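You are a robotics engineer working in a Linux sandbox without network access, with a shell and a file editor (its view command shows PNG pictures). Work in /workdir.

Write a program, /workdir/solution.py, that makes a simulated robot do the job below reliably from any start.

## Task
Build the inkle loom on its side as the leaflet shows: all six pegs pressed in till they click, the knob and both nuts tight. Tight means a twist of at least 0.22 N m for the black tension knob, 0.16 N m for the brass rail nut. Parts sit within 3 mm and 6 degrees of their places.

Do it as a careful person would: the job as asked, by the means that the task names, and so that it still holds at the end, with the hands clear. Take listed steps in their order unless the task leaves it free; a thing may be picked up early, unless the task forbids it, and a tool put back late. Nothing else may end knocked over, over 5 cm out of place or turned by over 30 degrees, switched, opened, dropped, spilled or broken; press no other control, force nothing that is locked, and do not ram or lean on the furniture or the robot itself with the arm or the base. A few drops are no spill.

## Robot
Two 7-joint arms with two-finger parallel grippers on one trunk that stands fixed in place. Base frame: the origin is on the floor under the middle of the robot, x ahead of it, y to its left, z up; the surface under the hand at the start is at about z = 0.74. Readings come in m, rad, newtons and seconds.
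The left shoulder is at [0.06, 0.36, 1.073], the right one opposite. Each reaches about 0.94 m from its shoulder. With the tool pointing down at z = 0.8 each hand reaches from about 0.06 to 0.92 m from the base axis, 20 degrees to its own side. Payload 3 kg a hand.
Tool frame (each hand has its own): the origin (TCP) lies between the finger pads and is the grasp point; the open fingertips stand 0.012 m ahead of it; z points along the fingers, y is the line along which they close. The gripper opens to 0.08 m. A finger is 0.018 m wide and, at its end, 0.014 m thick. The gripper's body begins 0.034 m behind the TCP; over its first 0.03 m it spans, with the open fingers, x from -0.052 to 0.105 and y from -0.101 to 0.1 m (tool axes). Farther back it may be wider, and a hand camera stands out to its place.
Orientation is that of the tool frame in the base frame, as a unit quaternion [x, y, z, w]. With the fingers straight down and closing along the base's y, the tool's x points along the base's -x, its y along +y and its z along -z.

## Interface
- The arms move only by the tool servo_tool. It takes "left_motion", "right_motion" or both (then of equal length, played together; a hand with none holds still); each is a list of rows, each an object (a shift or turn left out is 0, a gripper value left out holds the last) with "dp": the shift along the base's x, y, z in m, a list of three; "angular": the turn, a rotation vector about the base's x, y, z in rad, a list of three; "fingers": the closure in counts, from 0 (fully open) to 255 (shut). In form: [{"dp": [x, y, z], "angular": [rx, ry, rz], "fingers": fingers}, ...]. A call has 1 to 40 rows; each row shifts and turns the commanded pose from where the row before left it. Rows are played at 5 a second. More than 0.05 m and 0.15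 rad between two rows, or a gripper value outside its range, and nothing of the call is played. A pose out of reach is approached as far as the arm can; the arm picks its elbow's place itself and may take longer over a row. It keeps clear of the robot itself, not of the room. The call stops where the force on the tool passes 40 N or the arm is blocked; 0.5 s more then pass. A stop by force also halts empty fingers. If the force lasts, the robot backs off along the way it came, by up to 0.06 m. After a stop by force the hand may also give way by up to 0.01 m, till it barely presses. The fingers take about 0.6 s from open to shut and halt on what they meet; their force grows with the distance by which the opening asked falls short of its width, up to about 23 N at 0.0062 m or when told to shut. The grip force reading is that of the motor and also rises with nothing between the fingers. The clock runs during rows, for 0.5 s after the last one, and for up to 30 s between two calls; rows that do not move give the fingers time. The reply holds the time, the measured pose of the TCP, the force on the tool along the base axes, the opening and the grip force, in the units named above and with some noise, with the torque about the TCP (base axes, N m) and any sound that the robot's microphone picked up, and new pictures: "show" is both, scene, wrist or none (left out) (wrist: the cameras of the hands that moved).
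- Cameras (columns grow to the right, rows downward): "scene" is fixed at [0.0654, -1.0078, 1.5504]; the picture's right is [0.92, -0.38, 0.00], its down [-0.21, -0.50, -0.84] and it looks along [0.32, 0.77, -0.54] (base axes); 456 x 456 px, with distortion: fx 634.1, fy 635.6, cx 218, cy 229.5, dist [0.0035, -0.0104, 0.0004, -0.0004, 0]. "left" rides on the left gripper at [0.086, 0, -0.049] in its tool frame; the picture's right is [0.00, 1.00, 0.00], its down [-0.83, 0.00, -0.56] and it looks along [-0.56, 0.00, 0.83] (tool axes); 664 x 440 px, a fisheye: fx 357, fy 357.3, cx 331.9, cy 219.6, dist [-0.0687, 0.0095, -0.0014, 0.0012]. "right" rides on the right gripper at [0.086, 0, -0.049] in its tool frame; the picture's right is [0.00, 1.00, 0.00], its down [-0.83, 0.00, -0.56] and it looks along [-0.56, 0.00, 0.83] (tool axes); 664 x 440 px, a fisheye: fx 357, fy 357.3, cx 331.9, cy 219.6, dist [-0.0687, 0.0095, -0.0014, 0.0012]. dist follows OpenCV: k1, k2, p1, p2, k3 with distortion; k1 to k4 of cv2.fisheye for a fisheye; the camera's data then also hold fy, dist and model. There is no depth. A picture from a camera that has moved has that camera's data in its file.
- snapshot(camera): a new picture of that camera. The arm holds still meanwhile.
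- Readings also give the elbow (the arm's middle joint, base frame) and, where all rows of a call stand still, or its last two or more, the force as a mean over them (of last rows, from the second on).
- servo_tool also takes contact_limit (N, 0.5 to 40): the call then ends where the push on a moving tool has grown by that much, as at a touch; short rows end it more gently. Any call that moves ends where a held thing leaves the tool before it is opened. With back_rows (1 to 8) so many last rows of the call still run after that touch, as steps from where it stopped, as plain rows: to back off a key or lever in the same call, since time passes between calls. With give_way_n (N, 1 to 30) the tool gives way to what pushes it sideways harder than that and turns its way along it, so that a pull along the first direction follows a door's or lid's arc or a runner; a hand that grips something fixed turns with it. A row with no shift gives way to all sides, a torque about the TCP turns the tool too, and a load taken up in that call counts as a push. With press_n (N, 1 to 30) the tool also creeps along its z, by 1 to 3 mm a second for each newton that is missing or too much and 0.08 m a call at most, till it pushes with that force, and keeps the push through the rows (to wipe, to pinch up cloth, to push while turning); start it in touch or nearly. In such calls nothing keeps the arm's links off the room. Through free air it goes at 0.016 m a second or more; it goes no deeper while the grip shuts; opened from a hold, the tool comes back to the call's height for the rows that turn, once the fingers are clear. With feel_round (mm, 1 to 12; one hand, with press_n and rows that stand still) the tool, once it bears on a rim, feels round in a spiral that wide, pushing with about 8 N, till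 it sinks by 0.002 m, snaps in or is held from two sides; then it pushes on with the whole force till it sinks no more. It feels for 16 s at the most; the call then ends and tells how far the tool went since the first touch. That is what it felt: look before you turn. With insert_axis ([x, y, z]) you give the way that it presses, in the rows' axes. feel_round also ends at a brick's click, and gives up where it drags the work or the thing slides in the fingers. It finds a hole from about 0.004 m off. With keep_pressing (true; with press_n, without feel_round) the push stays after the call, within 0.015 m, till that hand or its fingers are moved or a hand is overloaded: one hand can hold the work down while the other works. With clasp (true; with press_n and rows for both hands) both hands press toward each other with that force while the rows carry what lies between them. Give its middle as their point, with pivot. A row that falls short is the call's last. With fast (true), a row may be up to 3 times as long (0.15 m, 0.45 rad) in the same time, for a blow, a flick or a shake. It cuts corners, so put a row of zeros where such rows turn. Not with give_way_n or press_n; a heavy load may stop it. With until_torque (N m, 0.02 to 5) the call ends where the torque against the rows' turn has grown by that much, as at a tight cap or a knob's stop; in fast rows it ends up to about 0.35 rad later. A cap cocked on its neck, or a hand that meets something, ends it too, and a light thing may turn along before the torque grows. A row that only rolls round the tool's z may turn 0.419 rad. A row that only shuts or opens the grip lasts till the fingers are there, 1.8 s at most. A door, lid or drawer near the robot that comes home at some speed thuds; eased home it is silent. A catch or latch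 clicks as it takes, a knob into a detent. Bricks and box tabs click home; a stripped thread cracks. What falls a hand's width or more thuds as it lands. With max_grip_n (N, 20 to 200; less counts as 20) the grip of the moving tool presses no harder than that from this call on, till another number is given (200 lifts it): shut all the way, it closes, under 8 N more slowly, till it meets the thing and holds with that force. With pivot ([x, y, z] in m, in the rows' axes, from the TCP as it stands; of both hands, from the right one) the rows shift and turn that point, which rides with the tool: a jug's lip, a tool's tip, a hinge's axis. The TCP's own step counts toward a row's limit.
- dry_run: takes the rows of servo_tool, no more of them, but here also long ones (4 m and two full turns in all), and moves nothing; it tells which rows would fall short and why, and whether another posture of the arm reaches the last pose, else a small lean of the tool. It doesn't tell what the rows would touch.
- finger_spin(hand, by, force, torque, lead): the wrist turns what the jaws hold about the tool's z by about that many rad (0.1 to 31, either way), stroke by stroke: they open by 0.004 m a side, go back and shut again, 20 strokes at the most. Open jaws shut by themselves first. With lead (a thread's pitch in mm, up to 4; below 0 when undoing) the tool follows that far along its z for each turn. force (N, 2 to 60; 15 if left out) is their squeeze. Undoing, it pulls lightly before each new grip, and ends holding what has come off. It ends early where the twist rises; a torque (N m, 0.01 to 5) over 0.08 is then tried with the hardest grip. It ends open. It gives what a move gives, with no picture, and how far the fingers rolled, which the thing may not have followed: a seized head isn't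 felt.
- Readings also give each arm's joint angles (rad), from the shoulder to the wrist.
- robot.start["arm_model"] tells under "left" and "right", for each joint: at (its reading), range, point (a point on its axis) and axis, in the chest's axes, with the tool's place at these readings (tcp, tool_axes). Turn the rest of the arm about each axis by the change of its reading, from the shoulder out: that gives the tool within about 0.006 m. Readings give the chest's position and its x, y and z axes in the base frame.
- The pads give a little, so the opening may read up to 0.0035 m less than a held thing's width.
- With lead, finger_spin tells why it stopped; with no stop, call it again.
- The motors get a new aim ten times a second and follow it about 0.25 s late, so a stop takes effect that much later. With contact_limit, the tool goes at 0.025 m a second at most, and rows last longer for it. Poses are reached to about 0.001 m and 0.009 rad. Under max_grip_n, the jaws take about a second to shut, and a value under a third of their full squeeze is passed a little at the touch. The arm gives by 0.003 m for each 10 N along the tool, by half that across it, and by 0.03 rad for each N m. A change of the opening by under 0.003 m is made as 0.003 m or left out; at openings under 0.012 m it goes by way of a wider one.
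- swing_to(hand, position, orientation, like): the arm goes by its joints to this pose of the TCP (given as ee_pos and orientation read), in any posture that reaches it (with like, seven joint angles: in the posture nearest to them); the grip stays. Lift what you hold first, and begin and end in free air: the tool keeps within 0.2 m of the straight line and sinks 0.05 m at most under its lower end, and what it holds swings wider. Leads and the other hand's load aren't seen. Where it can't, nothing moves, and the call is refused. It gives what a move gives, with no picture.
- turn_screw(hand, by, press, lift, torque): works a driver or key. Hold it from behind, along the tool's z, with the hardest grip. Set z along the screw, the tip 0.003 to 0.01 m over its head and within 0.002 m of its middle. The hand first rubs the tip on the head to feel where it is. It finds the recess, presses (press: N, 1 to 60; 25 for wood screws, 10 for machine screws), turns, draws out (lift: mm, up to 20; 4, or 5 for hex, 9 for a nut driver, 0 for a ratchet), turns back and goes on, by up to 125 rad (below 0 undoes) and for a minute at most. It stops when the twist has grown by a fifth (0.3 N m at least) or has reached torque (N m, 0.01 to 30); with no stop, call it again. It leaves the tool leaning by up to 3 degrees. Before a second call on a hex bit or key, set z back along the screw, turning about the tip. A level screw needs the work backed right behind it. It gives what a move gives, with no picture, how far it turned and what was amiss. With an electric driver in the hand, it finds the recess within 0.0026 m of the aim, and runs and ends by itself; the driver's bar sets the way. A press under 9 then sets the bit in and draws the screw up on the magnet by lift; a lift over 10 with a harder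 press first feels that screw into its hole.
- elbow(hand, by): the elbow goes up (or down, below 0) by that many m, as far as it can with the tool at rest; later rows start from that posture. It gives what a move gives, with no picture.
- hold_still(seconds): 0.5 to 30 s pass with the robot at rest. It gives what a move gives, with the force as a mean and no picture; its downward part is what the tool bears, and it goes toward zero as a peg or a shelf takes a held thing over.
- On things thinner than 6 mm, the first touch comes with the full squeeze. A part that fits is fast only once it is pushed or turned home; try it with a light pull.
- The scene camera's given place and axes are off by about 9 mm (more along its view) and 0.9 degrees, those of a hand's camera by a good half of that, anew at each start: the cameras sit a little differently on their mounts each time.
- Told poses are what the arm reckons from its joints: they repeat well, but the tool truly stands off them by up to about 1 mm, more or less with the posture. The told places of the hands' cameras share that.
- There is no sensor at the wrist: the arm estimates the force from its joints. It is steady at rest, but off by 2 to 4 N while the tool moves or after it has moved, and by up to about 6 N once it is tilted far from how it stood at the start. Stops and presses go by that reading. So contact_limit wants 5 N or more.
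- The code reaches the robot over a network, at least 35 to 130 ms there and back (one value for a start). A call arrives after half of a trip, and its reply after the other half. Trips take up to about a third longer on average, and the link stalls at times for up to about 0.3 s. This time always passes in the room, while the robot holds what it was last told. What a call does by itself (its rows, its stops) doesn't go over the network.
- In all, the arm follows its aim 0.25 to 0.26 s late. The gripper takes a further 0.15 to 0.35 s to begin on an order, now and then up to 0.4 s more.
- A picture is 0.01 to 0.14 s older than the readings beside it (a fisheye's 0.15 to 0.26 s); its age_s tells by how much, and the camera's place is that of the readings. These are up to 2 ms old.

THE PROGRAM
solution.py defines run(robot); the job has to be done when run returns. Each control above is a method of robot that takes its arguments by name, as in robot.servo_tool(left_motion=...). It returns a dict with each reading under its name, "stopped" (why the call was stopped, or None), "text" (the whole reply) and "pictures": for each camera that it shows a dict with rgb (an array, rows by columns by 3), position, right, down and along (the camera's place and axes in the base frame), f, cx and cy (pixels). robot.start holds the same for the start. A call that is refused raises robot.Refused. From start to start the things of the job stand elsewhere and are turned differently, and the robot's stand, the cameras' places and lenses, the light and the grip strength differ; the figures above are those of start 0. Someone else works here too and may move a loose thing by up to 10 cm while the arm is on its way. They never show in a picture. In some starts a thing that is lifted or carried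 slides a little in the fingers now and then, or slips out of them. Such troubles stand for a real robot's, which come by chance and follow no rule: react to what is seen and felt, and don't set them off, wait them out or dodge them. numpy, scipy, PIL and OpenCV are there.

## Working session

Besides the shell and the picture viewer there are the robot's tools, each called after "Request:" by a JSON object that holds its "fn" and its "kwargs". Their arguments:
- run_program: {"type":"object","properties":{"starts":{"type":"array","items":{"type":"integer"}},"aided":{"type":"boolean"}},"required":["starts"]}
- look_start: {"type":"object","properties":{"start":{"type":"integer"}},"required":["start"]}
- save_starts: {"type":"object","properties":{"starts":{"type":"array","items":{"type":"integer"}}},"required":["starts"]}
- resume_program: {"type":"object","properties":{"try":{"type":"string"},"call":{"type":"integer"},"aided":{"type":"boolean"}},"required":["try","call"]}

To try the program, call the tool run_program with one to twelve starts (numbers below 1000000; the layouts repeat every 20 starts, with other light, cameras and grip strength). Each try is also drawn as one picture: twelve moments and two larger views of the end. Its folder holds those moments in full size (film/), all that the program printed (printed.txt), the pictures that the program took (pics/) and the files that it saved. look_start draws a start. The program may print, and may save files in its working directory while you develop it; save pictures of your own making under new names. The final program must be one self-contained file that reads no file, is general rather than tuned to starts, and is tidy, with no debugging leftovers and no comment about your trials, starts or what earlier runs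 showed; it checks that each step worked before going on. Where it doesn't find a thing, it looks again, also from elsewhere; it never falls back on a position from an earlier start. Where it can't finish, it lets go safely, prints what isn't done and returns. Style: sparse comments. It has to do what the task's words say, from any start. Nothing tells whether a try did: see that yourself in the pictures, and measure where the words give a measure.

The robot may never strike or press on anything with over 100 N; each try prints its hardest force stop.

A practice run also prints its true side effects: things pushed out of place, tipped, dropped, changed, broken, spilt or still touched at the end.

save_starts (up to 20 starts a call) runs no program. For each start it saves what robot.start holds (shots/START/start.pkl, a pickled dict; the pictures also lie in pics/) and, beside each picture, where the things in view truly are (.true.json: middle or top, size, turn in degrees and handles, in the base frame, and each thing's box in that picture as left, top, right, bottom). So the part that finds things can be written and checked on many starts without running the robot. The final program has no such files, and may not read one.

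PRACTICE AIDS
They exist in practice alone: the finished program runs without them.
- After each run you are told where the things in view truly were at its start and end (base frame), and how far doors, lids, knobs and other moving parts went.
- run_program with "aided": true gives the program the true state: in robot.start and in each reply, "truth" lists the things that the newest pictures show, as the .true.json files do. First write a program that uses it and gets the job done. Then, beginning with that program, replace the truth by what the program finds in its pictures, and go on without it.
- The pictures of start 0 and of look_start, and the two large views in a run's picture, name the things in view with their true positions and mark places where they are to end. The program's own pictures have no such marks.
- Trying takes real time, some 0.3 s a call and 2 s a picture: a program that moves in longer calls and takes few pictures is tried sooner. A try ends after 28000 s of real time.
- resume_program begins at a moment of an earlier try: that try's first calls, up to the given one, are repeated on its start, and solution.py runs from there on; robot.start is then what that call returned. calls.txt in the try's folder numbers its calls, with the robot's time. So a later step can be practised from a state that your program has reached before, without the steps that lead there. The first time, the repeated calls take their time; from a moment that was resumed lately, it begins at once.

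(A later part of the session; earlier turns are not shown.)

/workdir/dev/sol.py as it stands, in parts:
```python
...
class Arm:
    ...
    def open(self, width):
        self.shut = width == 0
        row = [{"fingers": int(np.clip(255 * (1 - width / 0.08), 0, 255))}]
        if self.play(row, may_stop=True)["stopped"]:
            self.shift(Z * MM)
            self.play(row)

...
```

Request:
{"fn": "run_program", "kwargs": {"starts": [2000,2001,2002,2003,2004,2005,2006,2007,2008,2009,2010,2011]}}

```text
start 2000: the program ran to its end; ended at 1518 s after 961 calls; force stops 0; side effects: none; picture: runs/042_start2000/film.png
truly, at the start (base frame, m): loom frame middle [0.542, 0.001, 0.812], turned 90.0 degrees; steel loom washer middle [0.473, -0.293, 0.758], turned -90.0 degrees; dark tension sleeve middle [0.619, -0.256, 0.785], turned 100.0 degrees; dark side rail middle [0.403, -0.043, 0.763], turned -90.0 degrees; warp peg middle [0.483, 0.282, 0.801], turned -90.0 degrees; warp peg middle [0.483, 0.227, 0.801], turned -90.0 degrees; warp peg middle [0.543, 0.282, 0.801], turned -90.0 degrees; warp peg middle [0.543, 0.227, 0.801], turned -90.0 degrees; warp peg middle [0.603, 0.282, 0.801], turned -90.0 degrees; warp peg middle [0.603, 0.227, 0.801], turned -90.0 degrees; black tension knob middle [0.48, -0.378, 0.758], turned -90.0 degrees; brass rail nut middle [0.549, -0.395, 0.758], turned -108.0 degrees; brass rail nut middle [0.657, -0.328, 0.758], turned -97.0 degrees; warp peg holder middle [0.543, 0.254, 0.759], turned -90.0 degrees; green project board middle [0.533, -0.043, 0.748], turned -90.0 degrees; loom leaflet middle [0.863, 0.049, 0.873], turned -86.0 degrees
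truly, at the end (base frame, m): loom frame middle [0.539, 0.002, 0.812], turned 88.0 degrees; steel loom washer middle [0.494, -0.122, 0.77], turned -91.0 degrees; dark tension sleeve middle [0.492, -0.122, 0.807], turned 98.0 degrees; dark side rail middle [0.61, 0.0, 0.855], turned -92.0 degrees; warp peg middle [0.527, -0.033, 0.803], turned -92.0 degrees; warp peg middle [0.609, -0.035, 0.803], turned -92.0 degrees; warp peg middle [0.532, 0.132, 0.803], turned -92.0 degrees; warp peg middle [0.612, 0.065, 0.803], turned -93.0 degrees; warp peg middle [0.469, 0.134, 0.802], turned -92.0 degrees; warp peg middle [0.464, -0.031, 0.802], turned -122.0 degrees; black tension knob middle [0.493, -0.122, 0.85], turned -117.0 degrees; brass rail nut middle [0.605, -0.16, 0.869], turned -128.0 degrees; brass rail nut middle [0.615, 0.16, 0.869], turned -118.0 degrees; swift arm middle [0.63, 0.692, 0.748], turned -90.0 degrees
The loom is built.

start 2001: the program ran to its end; ended at 1637 s after 992 calls; force stops 0; side effects: none; picture: runs/042_start2001/film.png
truly, at the start (base frame, m): loom frame middle [0.595, 0.075, 0.812], turned -90.0 degrees; steel loom washer middle [0.5, -0.175, 0.758], turned -90.0 degrees; dark tension sleeve middle [0.479, -0.279, 0.785], turned -62.0 degrees; dark side rail middle [0.429, 0.075, 0.763], turned -90.0 degrees; warp peg middle [0.509, 0.4, 0.801], turned -90.0 degrees; warp peg middle [0.509, 0.345, 0.801], turned -90.0 degrees; warp peg middle [0.569, 0.4, 0.801], turned -90.0 degrees; warp peg middle [0.569, 0.345, 0.801], turned -90.0 degrees; warp peg middle [0.629, 0.4, 0.801], turned -90.0 degrees; warp peg middle [0.629, 0.345, 0.801], turned -90.0 degrees; black tension knob middle [0.638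, -0.161, 0.758], turned 97.0 degrees; brass rail nut middle [0.662, -0.227, 0.758], turned 104.0 degrees; brass rail nut middle [0.627, -0.294, 0.758], turned -167.0 degrees; warp peg holder middle [0.569, 0.372, 0.759], turned -90.0 degrees; green project board middle [0.559, 0.075, 0.748], turned -90.0 degrees
truly, at the end (base frame, m): loom frame middle [0.576, 0.082, 0.812], turned -94.0 degrees; steel loom washer middle [0.627, 0.203, 0.77], turned -90.0 degrees; dark tension sleeve middle [0.627, 0.204, 0.807], turned -66.0 degrees; dark side rail middle [0.505, 0.088, 0.855], turned -94.0 degrees; warp peg middle [0.652, 0.111, 0.803], turned -94.0 degrees; warp peg middle [0.64, -0.053, 0.803], turned -79.0 degrees; warp peg middle [0.5, 0.022, 0.803], turned -79.0 degrees; warp peg middle [0.577, -0.049, 0.803], turned -94.0 degrees; warp peg middle [0.508, 0.122, 0.803], turned -94.0 degrees; warp peg middle [0.589, 0.116, 0.803], turned -94.0 degrees; black tension knob middle [0.627, 0.203, 0.85], turned 65.0 degrees; brass rail nut middle [0.517, 0.246, 0.869], turned 75.0 degrees; brass rail nut middle [0.493, -0.073, 0.869], turned 164.0 degrees; swift arm middle [0.63, 0.792, 0.748], turned -90.0 degrees; warp peg holder middle [0.569, 0.372, 0.759], turned -90.0 degrees
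Trying again, as the knob is not where it was.
The loom is built.

start 2002: the program ran to its end; ended at 1790 s after 986 calls; force stops 0; side effects: none; picture: runs/042_start2002/film.png
truly, at the start (base frame, m): loom frame middle [0.492, 0.011, 0.812], turned -78.0 degrees; steel loom washer middle [0.375, -0.223, 0.758], turned -90.0 degrees; dark tension sleeve middle [0.396, -0.336, 0.785], turned -175.0 degrees; dark side rail middle [0.272, 0.159, 0.76], turned 95.0 degrees; warp peg middle [0.385, 0.352, 0.801], turned -90.0 degrees; warp peg middle [0.385, 0.297, 0.801], turned -90.0 degrees; warp peg middle [0.445, 0.352, 0.801], turned -90.0 degrees; warp peg middle [0.445, 0.297, 0.801], turned -90.0 degrees; warp peg middle [0.505, 0.352, 0.801], turned -90.0 degrees; warp peg middle [0.505, 0.297, 0.801], turned -90.0 degrees; black tension knob middle [0.558, -0.295, 0.758], turned 124.0 degrees; brass rail nut middle [0.528, -0.37, 0.752], turned 3.0 degrees; brass rail nut middle [0.563, -0.224, 0.758], turned 22.0 degrees; warp peg holder middle [0.445, 0.324, 0.759], turned -90.0 degrees; green project board middle [0.435, 0.027, 0.748], turned -90.0 degrees; loom leaflet middle [0.752, -0.083, 0.873], turned -91.0 degrees
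truly, at the end (base frame, m): loom frame middle [0.489, 0.008, 0.812], turned -81.0 degrees; steel loom washer middle [0.512, 0.138, 0.77], turned -94.0 degrees; dark tension sleeve middle [0.512, 0.139, 0.807], turned -178.0 degrees; dark side rail middle [0.419, -0.003, 0.855], turned 99.0 degrees; warp peg middle [0.557, 0.054, 0.803], turned -93.0 degrees; warp peg middle [0.582, -0.109, 0.803], turned -93.0 degrees; warp peg middle [0.495, 0.045, 0.803], turned -93.0 degrees; warp peg middle [0.52, -0.119, 0.803], turned -93.0 degrees; warp peg middle [0.414, 0.032, 0.803], turned -108.0 degrees; warp peg middle [0.429, -0.067, 0.803], turned -94.0 degrees; black tension knob middle [0.512, 0.138, 0.85], turned 98.0 degrees; brass rail nut middle [0.443, -0.161, 0.869], turned -141.0 degrees; brass rail nut middle [0.395, 0.156, 0.869], turned -2.0 degrees; swift arm middle [0.53, 0.742, 0.748], turned -90.0 degrees; warp peg holder middle [0.445, 0.324, 0.759], turned -90.0 degrees
The loom is built.

start 2003: the program ran to its end; ended at 1705 s after 1039 calls; force stops 0; side effects: none; picture: runs/042_start2003/film.png
truly, at the start (base frame, m): loom frame middle [0.468, 0.074, 0.812], turned -88.0 degrees; steel loom washer middle [0.379, -0.178, 0.758], turned -88.0 degrees; dark tension sleeve middle [0.567, -0.288, 0.785], turned -22.0 degrees; dark side rail middle [0.286, 0.138, 0.762], turned -99.0 degrees; warp peg middle [0.373, 0.397, 0.801], turned -88.0 degrees; warp peg middle [0.374, 0.342, 0.801], turned -88.0 degrees; warp peg middle [0.433, 0.398, 0.801], turned -88.0 degrees; warp peg middle [0.434, 0.343, 0.801], turned -88.0 degrees; warp peg middle [0.493, 0.4, 0.801], turned -88.0 degrees; warp peg middle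 [0.494, 0.345, 0.801], turned -88.0 degrees; black tension knob middle [0.501, -0.197, 0.758], turned -3.0 degrees; brass rail nut middle [0.385, -0.336, 0.748], turned 14.0 degrees; brass rail nut middle [0.397, -0.225, 0.758], turned -45.0 degrees; warp peg holder middle [0.434, 0.371, 0.759], turned -88.0 degrees; green project board middle [0.432, 0.073, 0.748], turned -88.0 degrees
truly, at the end (base frame, m): loom frame middle [0.447, 0.079, 0.812], turned -95.0 degrees; steel loom washer middle [0.5, 0.199, 0.77], turned -95.0 degrees; dark tension sleeve middle [0.499, 0.2, 0.807], turned -28.0 degrees; dark side rail middle [0.376, 0.085, 0.855], turned -95.0 degrees; warp peg middle [0.524, 0.107, 0.803], turned -95.0 degrees; warp peg middle [0.51, -0.057, 0.803], turned -125.0 degrees; warp peg middle [0.461, 0.112, 0.803], turned -95.0 degrees; warp peg middle [0.447, -0.052, 0.803], turned -95.0 degrees; warp peg middle [0.379, 0.12, 0.803], turned -110.0 degrees; warp peg middle [0.371, 0.02, 0.803], turned -94.0 degrees; black tension knob middle [0.5, 0.2, 0.85], turned -33.0 degrees; brass rail nut middle [0.363, -0.075, 0.869], turned -57.0 degrees; brass rail nut middle [0.39, 0.244, 0.869], turned -78.0 degrees; warp peg holder middle [0.434, 0.371, 0.759], turned -88.0 degrees
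The loom is built.

start 2004: the program ran to its end; ended at 1829 s after 1130 calls; force stops 0; side effects: none; picture: runs/042_start2004/film.png
truly, at the start (base frame, m): loom frame middle [0.571, 0.127, 0.812], turned -90.0 degrees; steel loom washer middle [0.475, -0.123, 0.758], turned -90.0 degrees; dark tension sleeve middle [0.482, -0.287, 0.754], turned 179.0 degrees; dark side rail middle [0.385, -0.001, 0.762], turned 80.0 degrees; warp peg middle [0.485, 0.452, 0.801], turned -90.0 degrees; warp peg middle [0.485, 0.397, 0.801], turned -90.0 degrees; warp peg middle [0.545, 0.452, 0.801], turned -90.0 degrees; warp peg middle [0.545, 0.397, 0.801], turned -90.0 degrees; warp peg middle [0.605, 0.452, 0.801], turned -90.0 degrees; warp peg middle [0.605, 0.397, 0.801], turned -90.0 degrees; black tension knob middle [0.654, -0.212, 0.758], turned 119.0 degrees; brass rail nut middle [0.676, -0.147, 0.758], turned 100.0 degrees; brass rail nut middle [0.541, -0.157, 0.758], turned 88.0 degrees; warp peg holder middle [0.545, 0.424, 0.759], turned -90.0 degrees; loom leaflet middle [0.888, 0.129, 0.873], turned -92.0 degrees; green project board middle [0.535, 0.127, 0.748], turned -90.0 degrees
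truly, at the end (base frame, m): loom frame middle [0.554, 0.136, 0.812], turned -94.0 degrees; steel loom washer middle [0.605, 0.258, 0.77], turned -92.0 degrees; dark tension sleeve middle [0.603, 0.258, 0.807], turned -2.0 degrees; dark side rail middle [0.484, 0.14, 0.855], turned 87.0 degrees; warp peg middle [0.63, 0.166, 0.803], turned -112.0 degrees; warp peg middle [0.62, 0.002, 0.803], turned -93.0 degrees; warp peg middle [0.479, 0.076, 0.803], turned -94.0 degrees; warp peg middle [0.557, 0.006, 0.803], turned -94.0 degrees; warp peg middle [0.485, 0.175, 0.803], turned -95.0 degrees; warp peg middle [0.568, 0.17, 0.803], turned -95.0 degrees; black tension knob middle [0.604, 0.258, 0.85], turned -108.0 degrees; brass rail nut middle [0.473, -0.019, 0.869], turned 76.0 degrees; brass rail nut middle [0.494, 0.3, 0.869], turned 64.0 degrees; warp peg holder middle [0.545, 0.425, 0.759], turned -90.0 degrees
Trying again, as the right arm finds no way there.
Trying again, as the right arm finds no way there.
Trying again, as the right arm finds no way there.
Trying again, as the knob slipped out of the fingers.
The loom is built.

start 2005: the program ran to its end; ended at 1824 s after 1110 calls; force stops 0; side effects: none; picture: runs/042_start2005/film.png
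truly, at the start (base frame, m): loom frame middle [0.471, -0.073, 0.812], turned -90.0 degrees; steel loom washer middle [0.375, -0.323, 0.758], turned -90.0 degrees; dark tension sleeve middle [0.502, -0.341, 0.785], turned -38.0 degrees; dark side rail middle [0.329, -0.022, 0.763], turned 85.0 degrees; warp peg middle [0.385, 0.252, 0.801], turned -90.0 degrees; warp peg middle [0.385, 0.197, 0.801], turned -90.0 degrees; warp peg middle [0.445, 0.252, 0.801], turned -90.0 degrees; warp peg middle [0.445, 0.197, 0.801], turned -90.0 degrees; warp peg middle [0.505, 0.252, 0.801], turned -90.0 degrees; warp peg middle [0.505, 0.197, 0.801], turned -90.0 degrees; black tension knob middle [0.408, -0.456, 0.75], turned -32.0 degrees; brass rail nut middle [0.366, -0.381, 0.758], turned 111.0 degrees; brass rail nut middle [0.541, -0.283, 0.758], turned 12.0 degrees; green project board middle [0.435, -0.073, 0.748], turned -90.0 degrees; warp peg holder middle [0.445, 0.225, 0.759], turned -90.0 degrees; loom leaflet middle [0.781, -0.051, 0.873], turned -101.0 degrees
truly, at the end (base frame, m): loom frame middle [0.458, -0.073, 0.812], turned -96.0 degrees; steel loom washer middle [0.514, 0.047, 0.77], turned -97.0 degrees; dark tension sleeve middle [0.515, 0.046, 0.807], turned -45.0 degrees; dark side rail middle [0.387, -0.065, 0.855], turned 84.0 degrees; warp peg middle [0.536, -0.046, 0.803], turned -97.0 degrees; warp peg middle [0.517, -0.21, 0.803], turned -96.0 degrees; warp peg middle [0.473, -0.039, 0.803], turned -97.0 degrees; warp peg middle [0.455, -0.203, 0.802], turned -96.0 degrees; warp peg middle [0.392, -0.03, 0.803], turned -97.0 degrees; warp peg middle [0.38, -0.129, 0.803], turned -96.0 degrees; black tension knob middle [0.514,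 0.047, 0.85], turned -9.0 degrees; brass rail nut middle [0.406, 0.094, 0.869], turned 76.0 degrees; brass rail nut middle [0.37, -0.224, 0.869], turned -14.0 degrees; swift arm middle [0.53, 0.642, 0.748], turned -90.0 degrees
Trying again, as the nut is not where it was.
The loom is built.

start 2006: the program ran to its end; ended at 1591 s after 950 calls; force stops 0; side effects: none; picture: runs/042_start2006/film.png
truly, at the start (base frame, m): loom frame middle [0.468, 0.061, 0.812], turned 91.0 degrees; steel loom washer middle [0.375, -0.173, 0.758], turned -90.0 degrees; dark tension sleeve middle [0.579, -0.223, 0.785], turned 172.0 degrees; dark side rail middle [0.26, 0.058, 0.752], turned -89.0 degrees; warp peg middle [0.385, 0.402, 0.801], turned -90.0 degrees; warp peg middle [0.385, 0.347, 0.801], turned -90.0 degrees; warp peg middle [0.445, 0.402, 0.801], turned -90.0 degrees; warp peg middle [0.445, 0.347, 0.801], turned -90.0 degrees; warp peg middle [0.505, 0.402, 0.801], turned -90.0 degrees; warp peg middle [0.505, 0.347, 0.801], turned -90.0 degrees; black tension knob middle [0.359, -0.237, 0.758], turned 178.0 degrees; brass rail nut middle [0.424, -0.157, 0.758], turned 46.0 degrees; brass rail nut middle [0.355, -0.307, 0.748], turned -63.0 degrees; warp peg holder middle [0.445, 0.374, 0.759], turned -90.0 degrees; green project board middle [0.435, 0.077, 0.748], turned -90.0 degrees; loom leaflet middle [0.777, 0.036, 0.873], turned -94.0 degrees
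truly, at the end (base frame, m): loom frame middle [0.464, 0.063, 0.812], turned 84.0 degrees; steel loom washer middle [0.41, -0.057, 0.77], turned -96.0 degrees; dark tension sleeve middle [0.409, -0.057, 0.807], turned 165.0 degrees; dark side rail middle [0.535, 0.056, 0.855], turned -96.0 degrees; warp peg middle [0.449, 0.03, 0.803], turned -96.0 degrees; warp peg middle [0.531, 0.021, 0.803], turned -97.0 degrees; warp peg middle [0.467, 0.194, 0.803], turned -110.0 degrees; warp peg middle [0.541, 0.12, 0.804], turned -98.0 degrees; warp peg middle [0.404, 0.2, 0.803], turned -97.0 degrees; warp peg middle [0.387, 0.036, 0.803], turned -96.0 degrees; black tension knob middle [0.409, -0.057, 0.85], turned 146.0 degrees; brass rail nut middle [0.518, -0.103, 0.869], turned 23.0 degrees; brass rail nut middle [0.551, 0.215, 0.869], turned -87.0 degrees; swift arm middle [0.53, 0.792, 0.748], turned -90.0 degrees; warp peg holder middle [0.445, 0.374, 0.759], turned -90.0 degrees; swift knob middle [0.64, 0.717, 0.757], turned -90.0 degrees
The loom is built.

start 2007: the program ran to its end; ended at 1600 s after 941 calls; force stops 0; side effects: none; picture: runs/042_start2007/film.png
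truly, at the start (base frame, m): loom frame middle [0.462, 0.068, 0.812], turned -91.0 degrees; steel loom washer middle [0.362, -0.181, 0.758], turned -91.0 degrees; dark tension sleeve middle [0.558, -0.207, 0.785], turned 148.0 degrees; dark side rail middle [0.296, 0.07, 0.763], turned -91.0 degrees; warp peg middle [0.382, 0.394, 0.801], turned -91.0 degrees; warp peg middle [0.381, 0.339, 0.801], turned -91.0 degrees; warp peg middle [0.442, 0.393, 0.801], turned -91.0 degrees; warp peg middle [0.441, 0.338, 0.801], turned -91.0 degrees; warp peg middle [0.502, 0.392, 0.801], turned -91.0 degrees; warp peg middle [0.501, 0.337, 0.801], turned -91.0 degrees; black tension knob middle [0.486, -0.183, 0.758], turned -71.0 degrees; brass rail nut middle [0.569, -0.151, 0.758], turned -87.0 degrees; brass rail nut middle [0.419, -0.318, 0.748], turned 56.0 degrees; green project board middle [0.426, 0.068, 0.748], turned -91.0 degrees; loom leaflet middle [0.738, 0.002, 0.873], turned -97.0 degrees; warp peg holder middle [0.441, 0.366, 0.759], turned -91.0 degrees
truly, at the end (base frame, m): loom frame middle [0.45, 0.077, 0.812], turned -97.0 degrees; steel loom washer middle [0.508, 0.195, 0.77], turned -97.0 degrees; dark tension sleeve middle [0.507, 0.196, 0.807], turned 142.0 degrees; dark side rail middle [0.379, 0.086, 0.855], turned -98.0 degrees; warp peg middle [0.528, 0.102, 0.803], turned -98.0 degrees; warp peg middle [0.507, -0.062, 0.803], turned -97.0 degrees; warp peg middle [0.371, 0.021, 0.803], turned -67.0 degrees; warp peg middle [0.444, -0.053, 0.804], turned -97.0 degrees; warp peg middle [0.384, 0.121, 0.803], turned -113.0 degrees; warp peg middle [0.465, 0.11, 0.803], turned -98.0 degrees; black tension knob middle [0.508, 0.195,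 0.85], turned -58.0 degrees; brass rail nut middle [0.4, 0.245, 0.869], turned -115.0 degrees; brass rail nut middle [0.359, -0.073, 0.869], turned 31.0 degrees; swift arm middle [0.53, 0.792, 0.748], turned -90.0 degrees; warp peg holder middle [0.441, 0.365, 0.759], turned -91.0 degrees; swift knob middle [0.64, 0.717, 0.757], turned -90.0 degrees
The loom is built.

start 2008: the program ran to its end; ended at 1657 s after 957 calls; force stops 0; side effects: none; picture: runs/042_start2008/film.png
truly, at the start (base frame, m): loom frame middle [0.462, 0.024, 0.812], turned -91.0 degrees; steel loom washer middle [0.364, -0.225, 0.758], turned -91.0 degrees; dark tension sleeve middle [0.548, -0.272, 0.785], turned 143.0 degrees; dark side rail middle [0.296, 0.026, 0.763], turned -91.0 degrees; warp peg middle [0.379, 0.35, 0.801], turned -91.0 degrees; warp peg middle [0.379, 0.295, 0.801], turned -91.0 degrees; warp peg middle [0.439, 0.35, 0.801], turned -91.0 degrees; warp peg middle [0.439, 0.295, 0.801], turned -91.0 degrees; warp peg middle [0.499, 0.349, 0.801], turned -91.0 degrees; warp peg middle [0.499, 0.294, 0.801], turned -91.0 degrees; black tension knob middle [0.403, -0.285, 0.758], turned 97.0 degrees; brass rail nut middle [0.563, -0.207, 0.758], turned -72.0 degrees; brass rail nut middle [0.517, -0.322, 0.758], turned -142.0 degrees; warp peg holder middle [0.439, 0.322, 0.759], turned -91.0 degrees; loom leaflet middle [0.745, 0.13, 0.873], turned -89.0 degrees; swift knob middle [0.64, 0.667, 0.757], turned -90.0 degrees
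truly, at the end (base frame, m): loom frame middle [0.453, 0.026, 0.812], turned -96.0 degrees; steel loom washer middle [0.508, 0.146, 0.77], turned -95.0 degrees; dark tension sleeve middle [0.509, 0.146, 0.807], turned 138.0 degrees; dark side rail middle [0.382, 0.034, 0.855], turned -96.0 degrees; warp peg middle [0.53, 0.053, 0.803], turned -96.0 degrees; warp peg middle [0.513, -0.111, 0.803], turned -96.0 degrees; warp peg middle [0.467, 0.059, 0.803], turned -96.0 degrees; warp peg middle [0.45, -0.105, 0.803], turned -96.0 degrees; warp peg middle [0.386, 0.068, 0.803], turned -96.0 degrees; warp peg middle [0.375, -0.031, 0.803], turned -96.0 degrees; brass rail nut middle [0.365, -0.126, 0.869], turned -98.0 degrees; brass rail nut middle [0.399, 0.192, 0.869], turned -170.0 degrees; warp peg holder middle [0.44, 0.322, 0.759], turned -91.0 degrees
The loom is built.

start 2009: the program ran to its end; ended at 1630 s after 996 calls; force stops 0; side effects: none; picture: runs/042_start2009/film.png
truly, at the start (base frame, m): loom frame middle [0.542, -0.087, 0.812], turned 81.0 degrees; steel loom washer middle [0.436, -0.326, 0.758], turned -89.0 degrees; dark tension sleeve middle [0.579, -0.423, 0.785], turned -97.0 degrees; dark side rail middle [0.376, 0.192, 0.759], turned -88.0 degrees; warp peg middle [0.437, 0.249, 0.801], turned -89.0 degrees; warp peg middle [0.438, 0.194, 0.801], turned -89.0 degrees; warp peg middle [0.497, 0.25, 0.801], turned -89.0 degrees; warp peg middle [0.498, 0.195, 0.801], turned -89.0 degrees; warp peg middle [0.557, 0.251, 0.801], turned -89.0 degrees; warp peg middle [0.558, 0.196, 0.801], turned -89.0 degrees; black tension knob middle [0.472, -0.467, 0.748], turned 18.0 degrees; brass rail nut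 middle [0.481, -0.351, 0.758], turned -13.0 degrees; brass rail nut middle [0.547, -0.368, 0.758], turned -83.0 degrees; warp peg holder middle [0.498, 0.222, 0.759], turned -89.0 degrees; green project board middle [0.492, -0.075, 0.748], turned -89.0 degrees; loom leaflet middle [0.837, -0.067, 0.873], turned -73.0 degrees
truly, at the end (base frame, m): loom frame middle [0.537, -0.093, 0.812], turned 78.0 degrees; steel loom washer middle [0.469, -0.206, 0.77], turned -93.0 degrees; dark tension sleeve middle [0.468, -0.206, 0.807], turned -101.0 degrees; dark side rail middle [0.606, -0.109, 0.855], turned -102.0 degrees; warp peg middle [0.518, -0.125, 0.803], turned -93.0 degrees; warp peg middle [0.598, -0.143, 0.803], turned -93.0 degrees; warp peg middle [0.554, 0.036, 0.803], turned -93.0 degrees; warp peg middle [0.62, -0.045, 0.803], turned -93.0 degrees; warp peg middle [0.493, 0.05, 0.803], turned -92.0 degrees; warp peg middle [0.457, -0.111, 0.803], turned -108.0 degrees; black tension knob middle [0.469, -0.206, 0.85], turned -10.0 degrees; brass rail nut middle [0.641, 0.048, 0.869], turned -111.0 degrees; swift arm middle [0.58, 0.642, 0.748], turned -90.0 degrees; swift knob middle [0.69, 0.567, 0.757], turned -90.0 degrees; brass collar middle [0.69, 0.637, 0.746], turned -90.0 degrees; white glide washer middle [0.69, 0.717, 0.755], turned -90.0 degrees
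The loom is built.

start 2010: the program ran to its end; ended at 1531 s after 918 calls; force stops 0; side effects: none; picture: runs/042_start2010/film.png
truly, at the start (base frame, m): loom frame middle [0.532, -0.023, 0.812], turned -102.0 degrees; steel loom washer middle [0.408, -0.278, 0.758], turned -91.0 degrees; dark tension sleeve middle [0.615, -0.334, 0.785], turned 96.0 degrees; dark side rail middle [0.342, -0.027, 0.763], turned -91.0 degrees; warp peg middle [0.427, 0.297, 0.801], turned -91.0 degrees; warp peg middle [0.426, 0.242, 0.801], turned -91.0 degrees; warp peg middle [0.487, 0.296, 0.801], turned -91.0 degrees; warp peg middle [0.486, 0.241, 0.801], turned -91.0 degrees; warp peg middle [0.547, 0.295, 0.801], turned -91.0 degrees; warp peg middle [0.546, 0.24, 0.801], turned -91.0 degrees; black tension knob middle [0.553, -0.264, 0.758], turned 63.0 degrees; brass rail nut middle [0.493, -0.361, 0.758], turned 6.0 degrees; brass rail nut middle [0.557, -0.398, 0.758], turned -14.0 degrees; warp peg holder middle [0.487, 0.268, 0.759], turned -91.0 degrees; green project board middle [0.472, -0.029, 0.748], turned -91.0 degrees
truly, at the end (base frame, m): loom frame middle [0.529, -0.026, 0.812], turned -105.0 degrees; steel loom washer middle [0.601, 0.085, 0.77], turned -91.0 degrees; dark tension sleeve middle [0.6, 0.084, 0.807], turned 94.0 degrees; dark side rail middle [0.461, -0.009, 0.855], turned -104.0 degrees; warp peg middle [0.609, -0.011, 0.803], turned -92.0 degrees; warp peg middle [0.568, -0.171, 0.802], turned -94.0 degrees; warp peg middle [0.444, -0.071, 0.803], turned -63.0 degrees; warp peg middle [0.507, -0.155, 0.803], turned -93.0 degrees; warp peg middle [0.469, 0.026, 0.803], turned -108.0 degrees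; warp peg middle [0.548, 0.005, 0.803], turned -93.0 degrees; black tension knob middle [0.601, 0.084, 0.85], turned 36.0 degrees; brass rail nut middle [0.501, 0.147, 0.869], turned -14.0 degrees; brass rail nut middle [0.42, -0.163, 0.869], turned -36.0 degrees
The loom is built.

start 2011: the program ran to its end; ended at 2243 s after 1080 calls; force stops 0; side effects: none; picture: runs/042_start2011/film.png
truly, at the start (base frame, m): loom frame middle [0.492, -0.076, 0.812], turned -87.0 degrees; steel loom washer middle [0.425, -0.323, 0.758], turned -90.0 degrees; dark tension sleeve middle [0.626, -0.165, 0.785], turned -106.0 degrees; dark side rail middle [0.315, -0.023, 0.754], turned -90.0 degrees; warp peg middle [0.435, 0.252, 0.801], turned -90.0 degrees; warp peg middle [0.435, 0.197, 0.801], turned -90.0 degrees; warp peg middle [0.495, 0.252, 0.801], turned -90.0 degrees; warp peg middle [0.495, 0.197, 0.801], turned -90.0 degrees; warp peg middle [0.555, 0.252, 0.801], turned -90.0 degrees; warp peg middle [0.555, 0.197, 0.801], turned -90.0 degrees; black tension knob middle [0.468, -0.458, 0.75], turned 4.0 degrees; brass rail nut middle [0.522, -0.346, 0.758], turned -164.0 degrees; brass rail nut middle [0.607, -0.415, 0.758], turned -155.0 degrees; warp peg holder middle [0.495, 0.225, 0.759], turned -90.0 degrees; loom leaflet middle [0.797, -0.109, 0.873], turned -91.0 degrees; green project board middle [0.485, -0.073, 0.748], turned -90.0 degrees
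truly, at the end (base frame, m): loom frame middle [0.482, -0.08, 0.812], turned -92.0 degrees; steel loom washer middle [0.528, 0.043, 0.77], turned -90.0 degrees; dark tension sleeve middle [0.529, 0.043, 0.807], turned -110.0 degrees; dark side rail middle [0.412, -0.077, 0.855], turned -92.0 degrees; warp peg middle [0.557, -0.048, 0.803], turned -94.0 degrees; warp peg middle [0.552, -0.212, 0.803], turned -95.0 degrees; warp peg middle [0.494, -0.046, 0.803], turned -94.0 degrees; warp peg middle [0.489, -0.211, 0.803], turned -95.0 degrees; warp peg middle [0.412, -0.043, 0.803], turned -79.0 degrees; warp peg middle [0.409, -0.143, 0.803], turned -169.0 degrees; black tension knob middle [0.528, 0.043, 0.85], turned -158.0 degrees; brass rail nut middle [0.416, 0.082, 0.869], turned 165.0 degrees; brass rail nut middle [0.406, -0.238, 0.869], turned -176.0 degrees; swift arm middle [0.58, 0.642, 0.748], turned -90.0 degrees; swift knob middle [0.69, 0.567, 0.757], turned -90.0 degrees; brass collar middle [0.69, 0.637, 0.746], turned -90.0 degrees
Trying again, as the nut is not tight.
The loom is built.
```

View /workdir/runs/042_start2008/film.png

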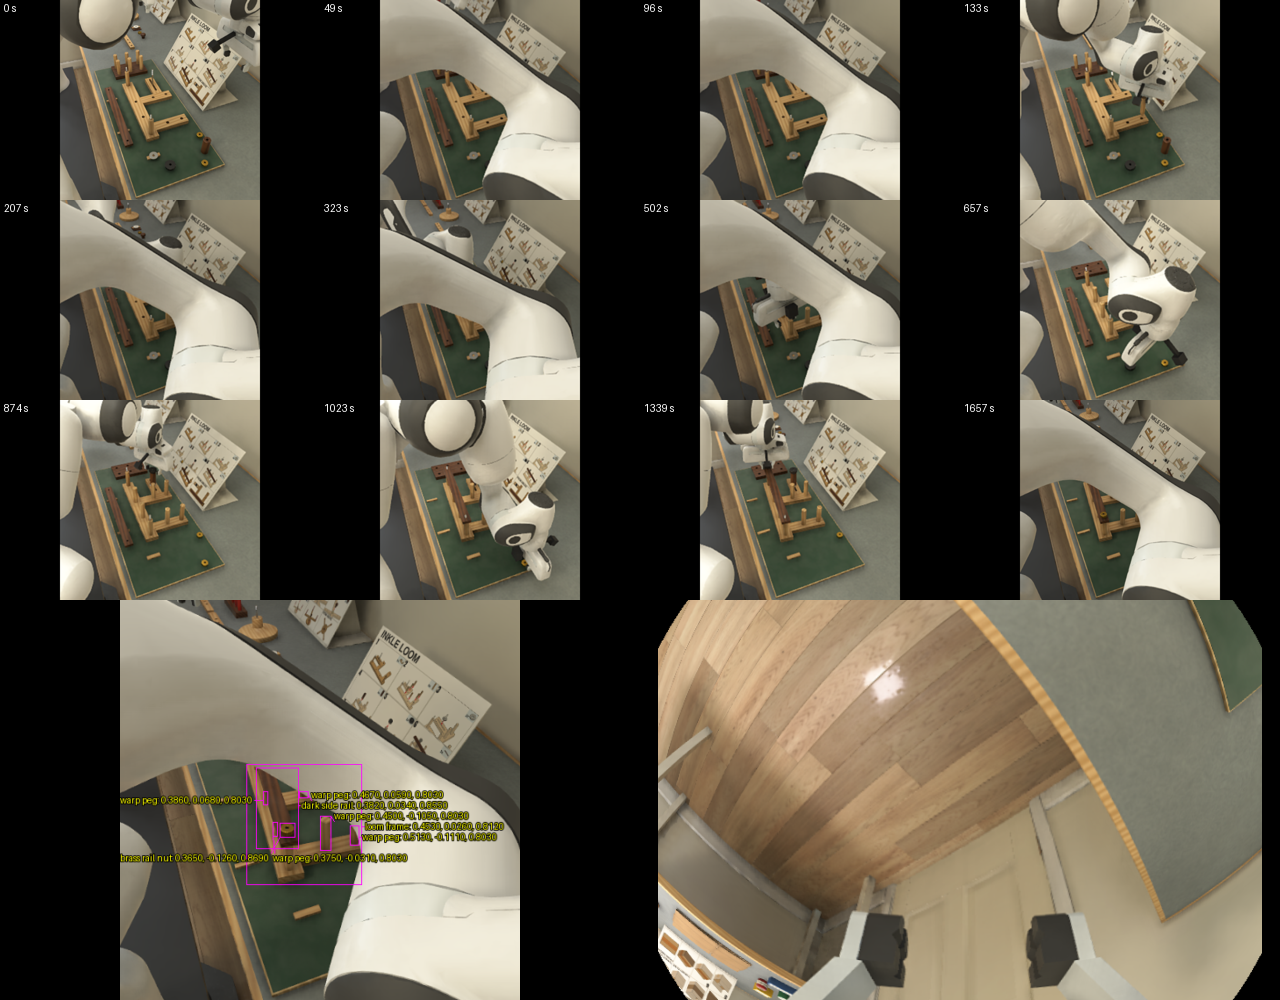

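View /workdir/runs/042_start2009/film.png

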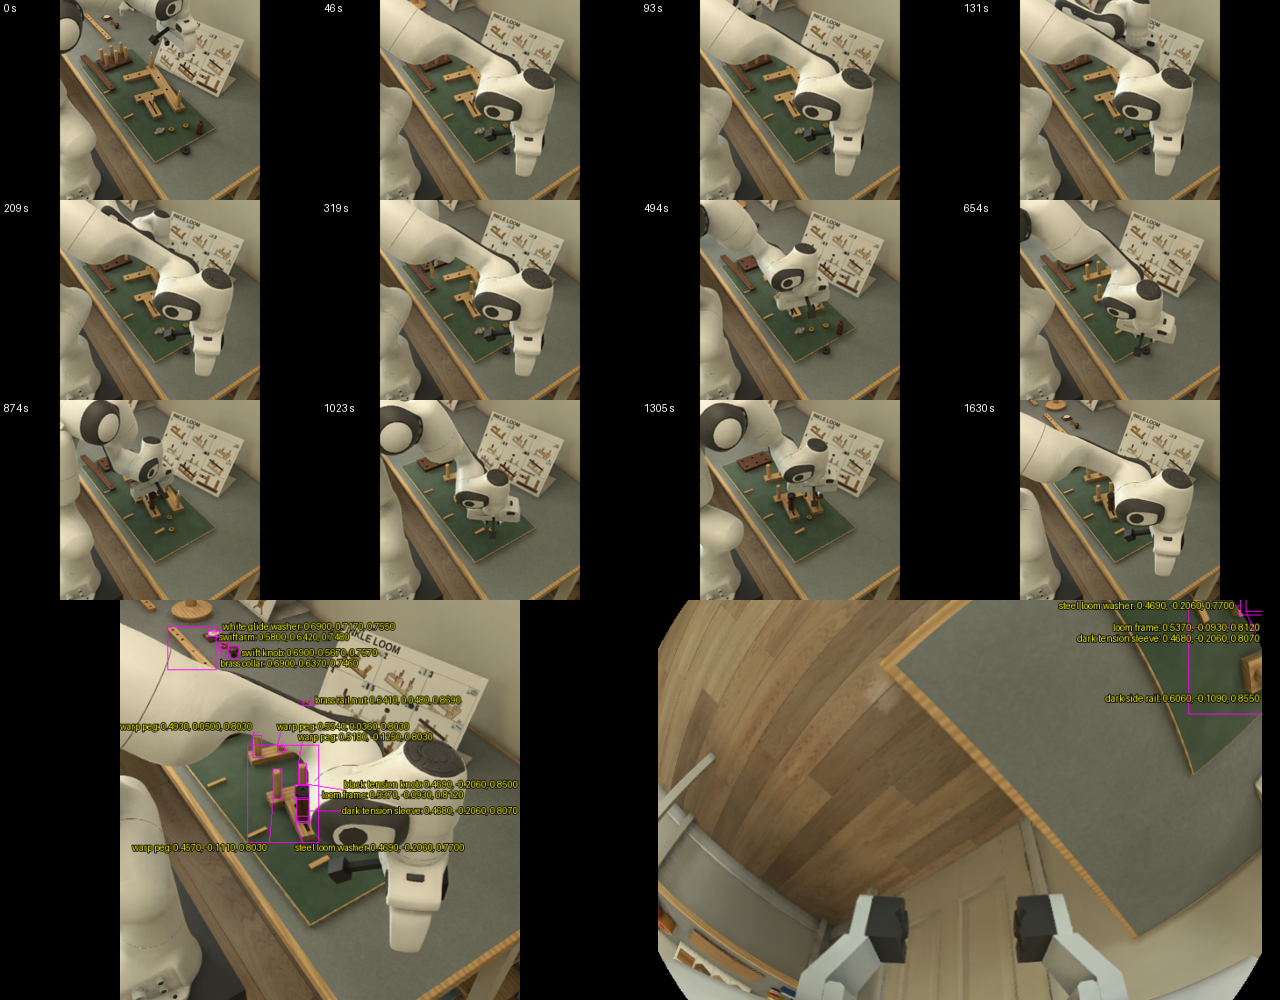

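```bash
cd /workdir; grep -n -i -E "swing|refus" runs/042_start2004/calls.txt | head -30; ls runs/042_start2004/pics | tail -5; ls runs/042_start2004/film; grep -n finger_spin runs/042_start2011/calls.txt
```

```text
448:448 487.6 s swing_to
449:449 491.1 s swing_to
450:450 492.4 s swing_to
451:451 493.8 s swing_to
610:610 709.9 s swing_to
614:614 719.7 s swing_to
618:618 725.9 s swing_to
622:622 731.9 s swing_to
623:623 735.0 s swing_to
624:624 736.3 s swing_to
625:625 737.9 s swing_to
721:721 873.1 s swing_to
722:722 874.5 s swing_to
723:723 875.8 s swing_to
724:724 877.1 s swing_to
848:848 1184.5 s swing_to
849:849 1186.2 s swing_to
850:850 1187.7 s swing_to
851:851 1189.7 s swing_to
1014:1014 1552.9 s swing_to
1015:1015 1554.7 s swing_to
1016:1016 1556.5 s swing_to
1017:1017 1558.2 s swing_to
978_right.png
988_left.json
988_left.png
995_left.json
995_left.png
00_0s.png
01_47s.png
02_97s.png
03_152s.png
04_237s.png
05_370s.png
06_599s.png
07_746s.png
08_919s.png
09_1166s.png
10_1468s.png
11_1829s.png
645:645 776.0 s finger_spin
654:654 835.6 s finger_spin
663:663 895.2 s finger_spin
667:667 910.1 s finger_spin
819:819 1125.2 s finger_spin
822:822 1176.3 s finger_spin
827:827 1228.7 s finger_spin
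832:832 1290.2 s finger_spin
841:841 1349.1 s finger_spin
850:850 1411.6 s finger_spin
854:854 1475.0 s finger_spin
858:858 1542.3 s finger_spin
903:903 1652.6 s finger_spin
912:912 1715.3 s finger_spin
918:918 1775.5 s finger_spin
922:922 1833.9 s finger_spin
926:926 1858.9 s finger_spin
1021:1021 2002.4 s finger_spin
1025:1025 2054.8 s finger_spin
1028:1028 2106.2 s finger_spin
1031:1031 2172.6 s finger_spin
1040:1040 2208.5 s finger_spin
```

```bash
cd /workdir; cat > dev/mont.py <<'EOF'
import sys,glob,os,re
from PIL import Image,ImageDraw
# usage: mont.py out dir:call,call ...   (call -1,-2.. = from the end)
ims=[]
for a in sys.argv[2:]:
    d,cs=a.split(':')
    fs=sorted(glob.glob(f'/workdir/runs/{d}/pics/*.png'),key=lambda f:int(os.path.basename(f).split('_')[0]))
    for c in cs.split(','):
        c=int(c)
        f=fs[c] if c<0 else min(fs,key=lambda f:abs(int(os.path.basename(f).split('_')[0])-c))
        im=Image.open(f).convert('RGB'); ImageDraw.Draw(im).text((5,5),d+' '+os.path.basename(f),fill=(255,255,0)); ims.append(im)
n=len(ims); cols=2 if n<=4 else 3; rows=(n+cols-1)//cols
W,H=(664,440) if cols==2 else (520,345)
o=Image.new('RGB',(cols*W,rows*H))
for k,im in enumerate(ims): o.paste(im.resize((W,H),Image.LANCZOS),(k%cols*W,k//cols*H))
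o.save(sys.argv[1])
EOF
grep -n finger_spin runs/042_start2008/calls.txt runs/042_start2009/calls.txt | cut -d: -f1,3; ls runs/042_start2008/pics/*.png | sed 's/.*\///' | sort -n | tail -45 | tr '\n' ' '; echo; ls runs/042_start2009/pics/*.png | sed 's/.*\///' | sort -n | tail -45 | tr '\n' ' '
```

```text
runs/042_start2008/calls.txt:619 758.4 s finger_spin
runs/042_start2008/calls.txt:623 814.4 s finger_spin
runs/042_start2008/calls.txt:632 873.8 s finger_spin
runs/042_start2008/calls.txt:637 890.1 s finger_spin
runs/042_start2008/calls.txt:775 1085.7 s finger_spin
runs/042_start2008/calls.txt:779 1140.0 s finger_spin
runs/042_start2008/calls.txt:788 1198.0 s finger_spin
runs/042_start2008/calls.txt:796 1271.9 s finger_spin
runs/042_start2008/calls.txt:799 1315.1 s finger_spin
runs/042_start2008/calls.txt:895 1456.6 s finger_spin
runs/042_start2008/calls.txt:904 1514.0 s finger_spin
runs/042_start2008/calls.txt:913 1571.2 s finger_spin
runs/042_start2008/calls.txt:922 1622.3 s finger_spin
runs/042_start2009/calls.txt:596 758.3 s finger_spin
runs/042_start2009/calls.txt:605 815.5 s finger_spin
runs/042_start2009/calls.txt:614 873.6 s finger_spin
runs/042_start2009/calls.txt:619 889.8 s finger_spin
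runs/042_start2009/calls.txt:769 1107.3 s finger_spin
runs/042_start2009/calls.txt:774 1161.2 s finger_spin
runs/042_start2009/calls.txt:782 1218.0 s finger_spin
runs/042_start2009/calls.txt:791 1236.9 s finger_spin
runs/042_start2009/calls.txt:932 1458.4 s finger_spin
runs/042_start2009/calls.txt:938 1511.7 s finger_spin
runs/042_start2009/calls.txt:947 1567.5 s finger_spin
runs/042_start2009/calls.txt:956 1589.4 s finger_spin
731_left.png 740_right.png 746_right.png 766_right.png 771_right.png 777_right.png 783_right.png 789_right.png 795_right.png 802_right.png 809_right.png 823_right.png 836_right.png 840_right.png 850_right.png 859_right.png 862_right.png 869_right.png 872_right.png 875_right.png 878_right.png 881_right.png 884_right.png 887_right.png 891_right.png 895_right.png 900_right.png 906_right.png 912_right.png 922_left.png 929_left.png 951_left.png 960_left.png 970_left.png 979_left.png 989_left.png 994_left.png 997_left.png 1000_left.png 1003_left.png 1006_left.png 1009_left.png 1012_left.png 1015_left.png 1019_left.png 
763_right.png 769_right.png 775_right.png 781_right.png 787_right.png 795_right.png 802_right.png 821_right.png 830_right.png 835_right.png 844_right.png 854_right.png 858_right.png 861_right.png 864_right.png 867_right.png 870_right.png 873_right.png 876_right.png 879_right.png 883_right.png 888_right.png 894_right.png 900_right.png 907_right.png 915_right.png 950_right.png 956_right.png 962_right.png 970_right.png 977_right.png 991_right.png 998_right.png 1004_right.png 1014_right.png 1023_right.png 1033_right.png 1036_right.png 1039_right.png 1042_right.png 1045_right.png 1048_right.png 1051_right.png 1054_right.png 1058_right.png 
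```

```bash
cd /workdir; python dev/mont.py dev/a.png 042_start2008:771,777,1019 042_start2009:883,1058,991; ls runs/042_start2011/pics/*.png | sed 's/.*\///' | sort -n | tail -65 | tr '\n' ' '
```

```text
743_right.png 746_right.png 749_right.png 752_right.png 756_right.png 763_right.png 768_right.png 777_left.png 784_left.png 802_left.png 812_left.png 818_left.png 827_right.png 833_right.png 839_right.png 847_right.png 854_right.png 873_right.png 881_right.png 884_right.png 890_right.png 895_right.png 905_right.png 915_right.png 919_right.png 924_right.png 933_right.png 939_right.png 949_left.png 954_left.png 963_right.png 970_right.png 979_right.png 986_right.png 990_right.png 994_right.png 1004_right.png 1008_right.png 1011_right.png 1014_right.png 1017_right.png 1020_right.png 1023_right.png 1026_right.png 1030_right.png 1035_right.png 1041_right.png 1047_right.png 1054_right.png 1061_right.png 1083_right.png 1091_right.png 1095_right.png 1098_right.png 1102_right.png 1111_right.png 1121_right.png 1124_right.png 1127_right.png 1130_right.png 1133_right.png 1136_right.png 1139_right.png 1142_right.png 1146_right.png 
```

View /workdir/dev/a.png

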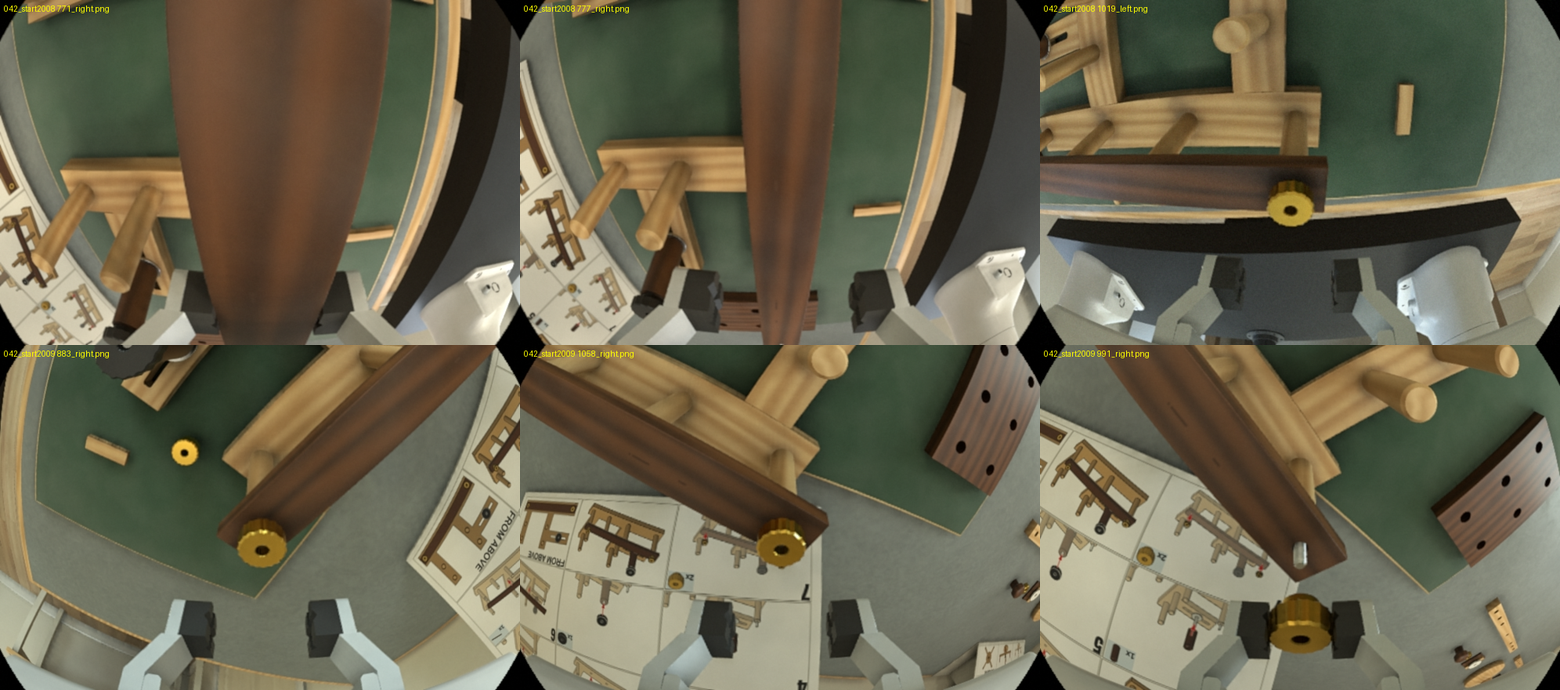

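```bash
cd /workdir; python dev/mont.py dev/a.png 042_start2011:873,881,884,895,905,915,924,933,963,970,986,994; sed -n 805,930p runs/042_start2011/calls.txt | awk '{printf "%s:%s:%s ", $1,$2,substr($4,1,6)}'
```

```text
805:1068.4:servo_ 806:1069.1:servo_ 807:1070.3:servo_ 808:1071.8:servo_ 809:1073.6:servo_ 810:1073.7:dry_ru 811:1076.6:servo_ 812:1077.4:servo_ 813:1078.4:hold_s 814:1078.5:snapsh 815:1079.9:servo_ 816:1082.0:servo_ 817:1082.8:servo_ 818:1083.9:servo_ 819:1125.2:finger 820:1126.2:hold_s 821:1126.2:snapsh 822:1176.3:finger 823:1177.3:hold_s 824:1177.4:snapsh 825:1178.2:servo_ 826:1179.0:servo_ 827:1228.7:finger 828:1229.7:hold_s 829:1229.8:snapsh 830:1230.6:servo_ 831:1231.4:servo_ 832:1290.2:finger 833:1291.2:hold_s 834:1291.3:snapsh 835:1292.1:servo_ 836:1292.9:servo_ 837:1293.6:servo_ 838:1294.4:servo_ 839:1295.1:servo_ 840:1295.9:servo_ 841:1349.1:finger 842:1350.2:hold_s 843:1350.2:snapsh 844:1351.0:servo_ 845:1351.8:servo_ 846:1352.5:servo_ 847:1353.3:servo_ 848:1354.1:servo_ 849:1354.8:servo_ 850:1411.6:finger 851:1412.7:hold_s 852:1412.7:snapsh 853:1413.6:servo_ 854:1475.0:finger 855:1476.1:hold_s 856:1476.1:snapsh 857:1477.0:servo_ 858:1542.3:finger 859:1543.3:hold_s 860:1543.4:snapsh 861:1544.2:servo_ 862:1545.0:servo_ 863:1545.7:servo_ 864:1546.5:servo_ 865:1547.2:servo_ 866:1548.0:servo_ 867:1549.3:servo_ 868:1550.4:hold_s 869:1550.4:snapsh 870:1551.5:servo_ 871:1551.6:dry_ru 872:1553.3:servo_ 873:1554.1:servo_ 874:1555.1:hold_s 875:1555.2:snapsh 876:1557.0:servo_ 877:1558.0:servo_ 878:1558.1:dry_ru 879:1561.8:servo_ 880:1562.5:servo_ 881:1562.6:dry_ru 882:1566.8:servo_ 883:1567.5:servo_ 884:1568.5:hold_s 885:1568.6:snapsh 886:1568.7:dry_ru 887:1572.1:servo_ 888:1572.8:servo_ 889:1573.9:hold_s 890:1573.9:snapsh 891:1575.6:servo_ 892:1575.6:dry_ru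 893:1579.2:servo_ 894:1579.9:servo_ 895:1580.0:dry_ru 896:1584.4:servo_ 897:1585.1:servo_ 898:1586.2:hold_s 899:1586.2:snapsh 900:1588.6:servo_ 901:1589.4:servo_ 902:1590.1:servo_ 903:1652.6:finger 904:1653.7:hold_s 905:1653.7:snapsh 906:1654.6:servo_ 907:1655.3:servo_ 908:1656.1:servo_ 909:1656.8:servo_ 910:1657.6:servo_ 911:1658.3:servo_ 912:1715.3:finger 913:1716.4:hold_s 914:1716.4:snapsh 915:1717.3:servo_ 916:1718.0:servo_ 917:1718.8:servo_ 918:1775.5:finger 919:1776.6:hold_s 920:1776.6:snapsh 921:1777.5:servo_ 922:1833.9:finger 923:1834.9:hold_s 924:1835.0:snapsh 925:1835.8:servo_ 926:1858.9:finger 927:1859.9:hold_s 928:1860.0:snapsh 929:1860.8:servo_ 930:1861.5:servo_ 
```

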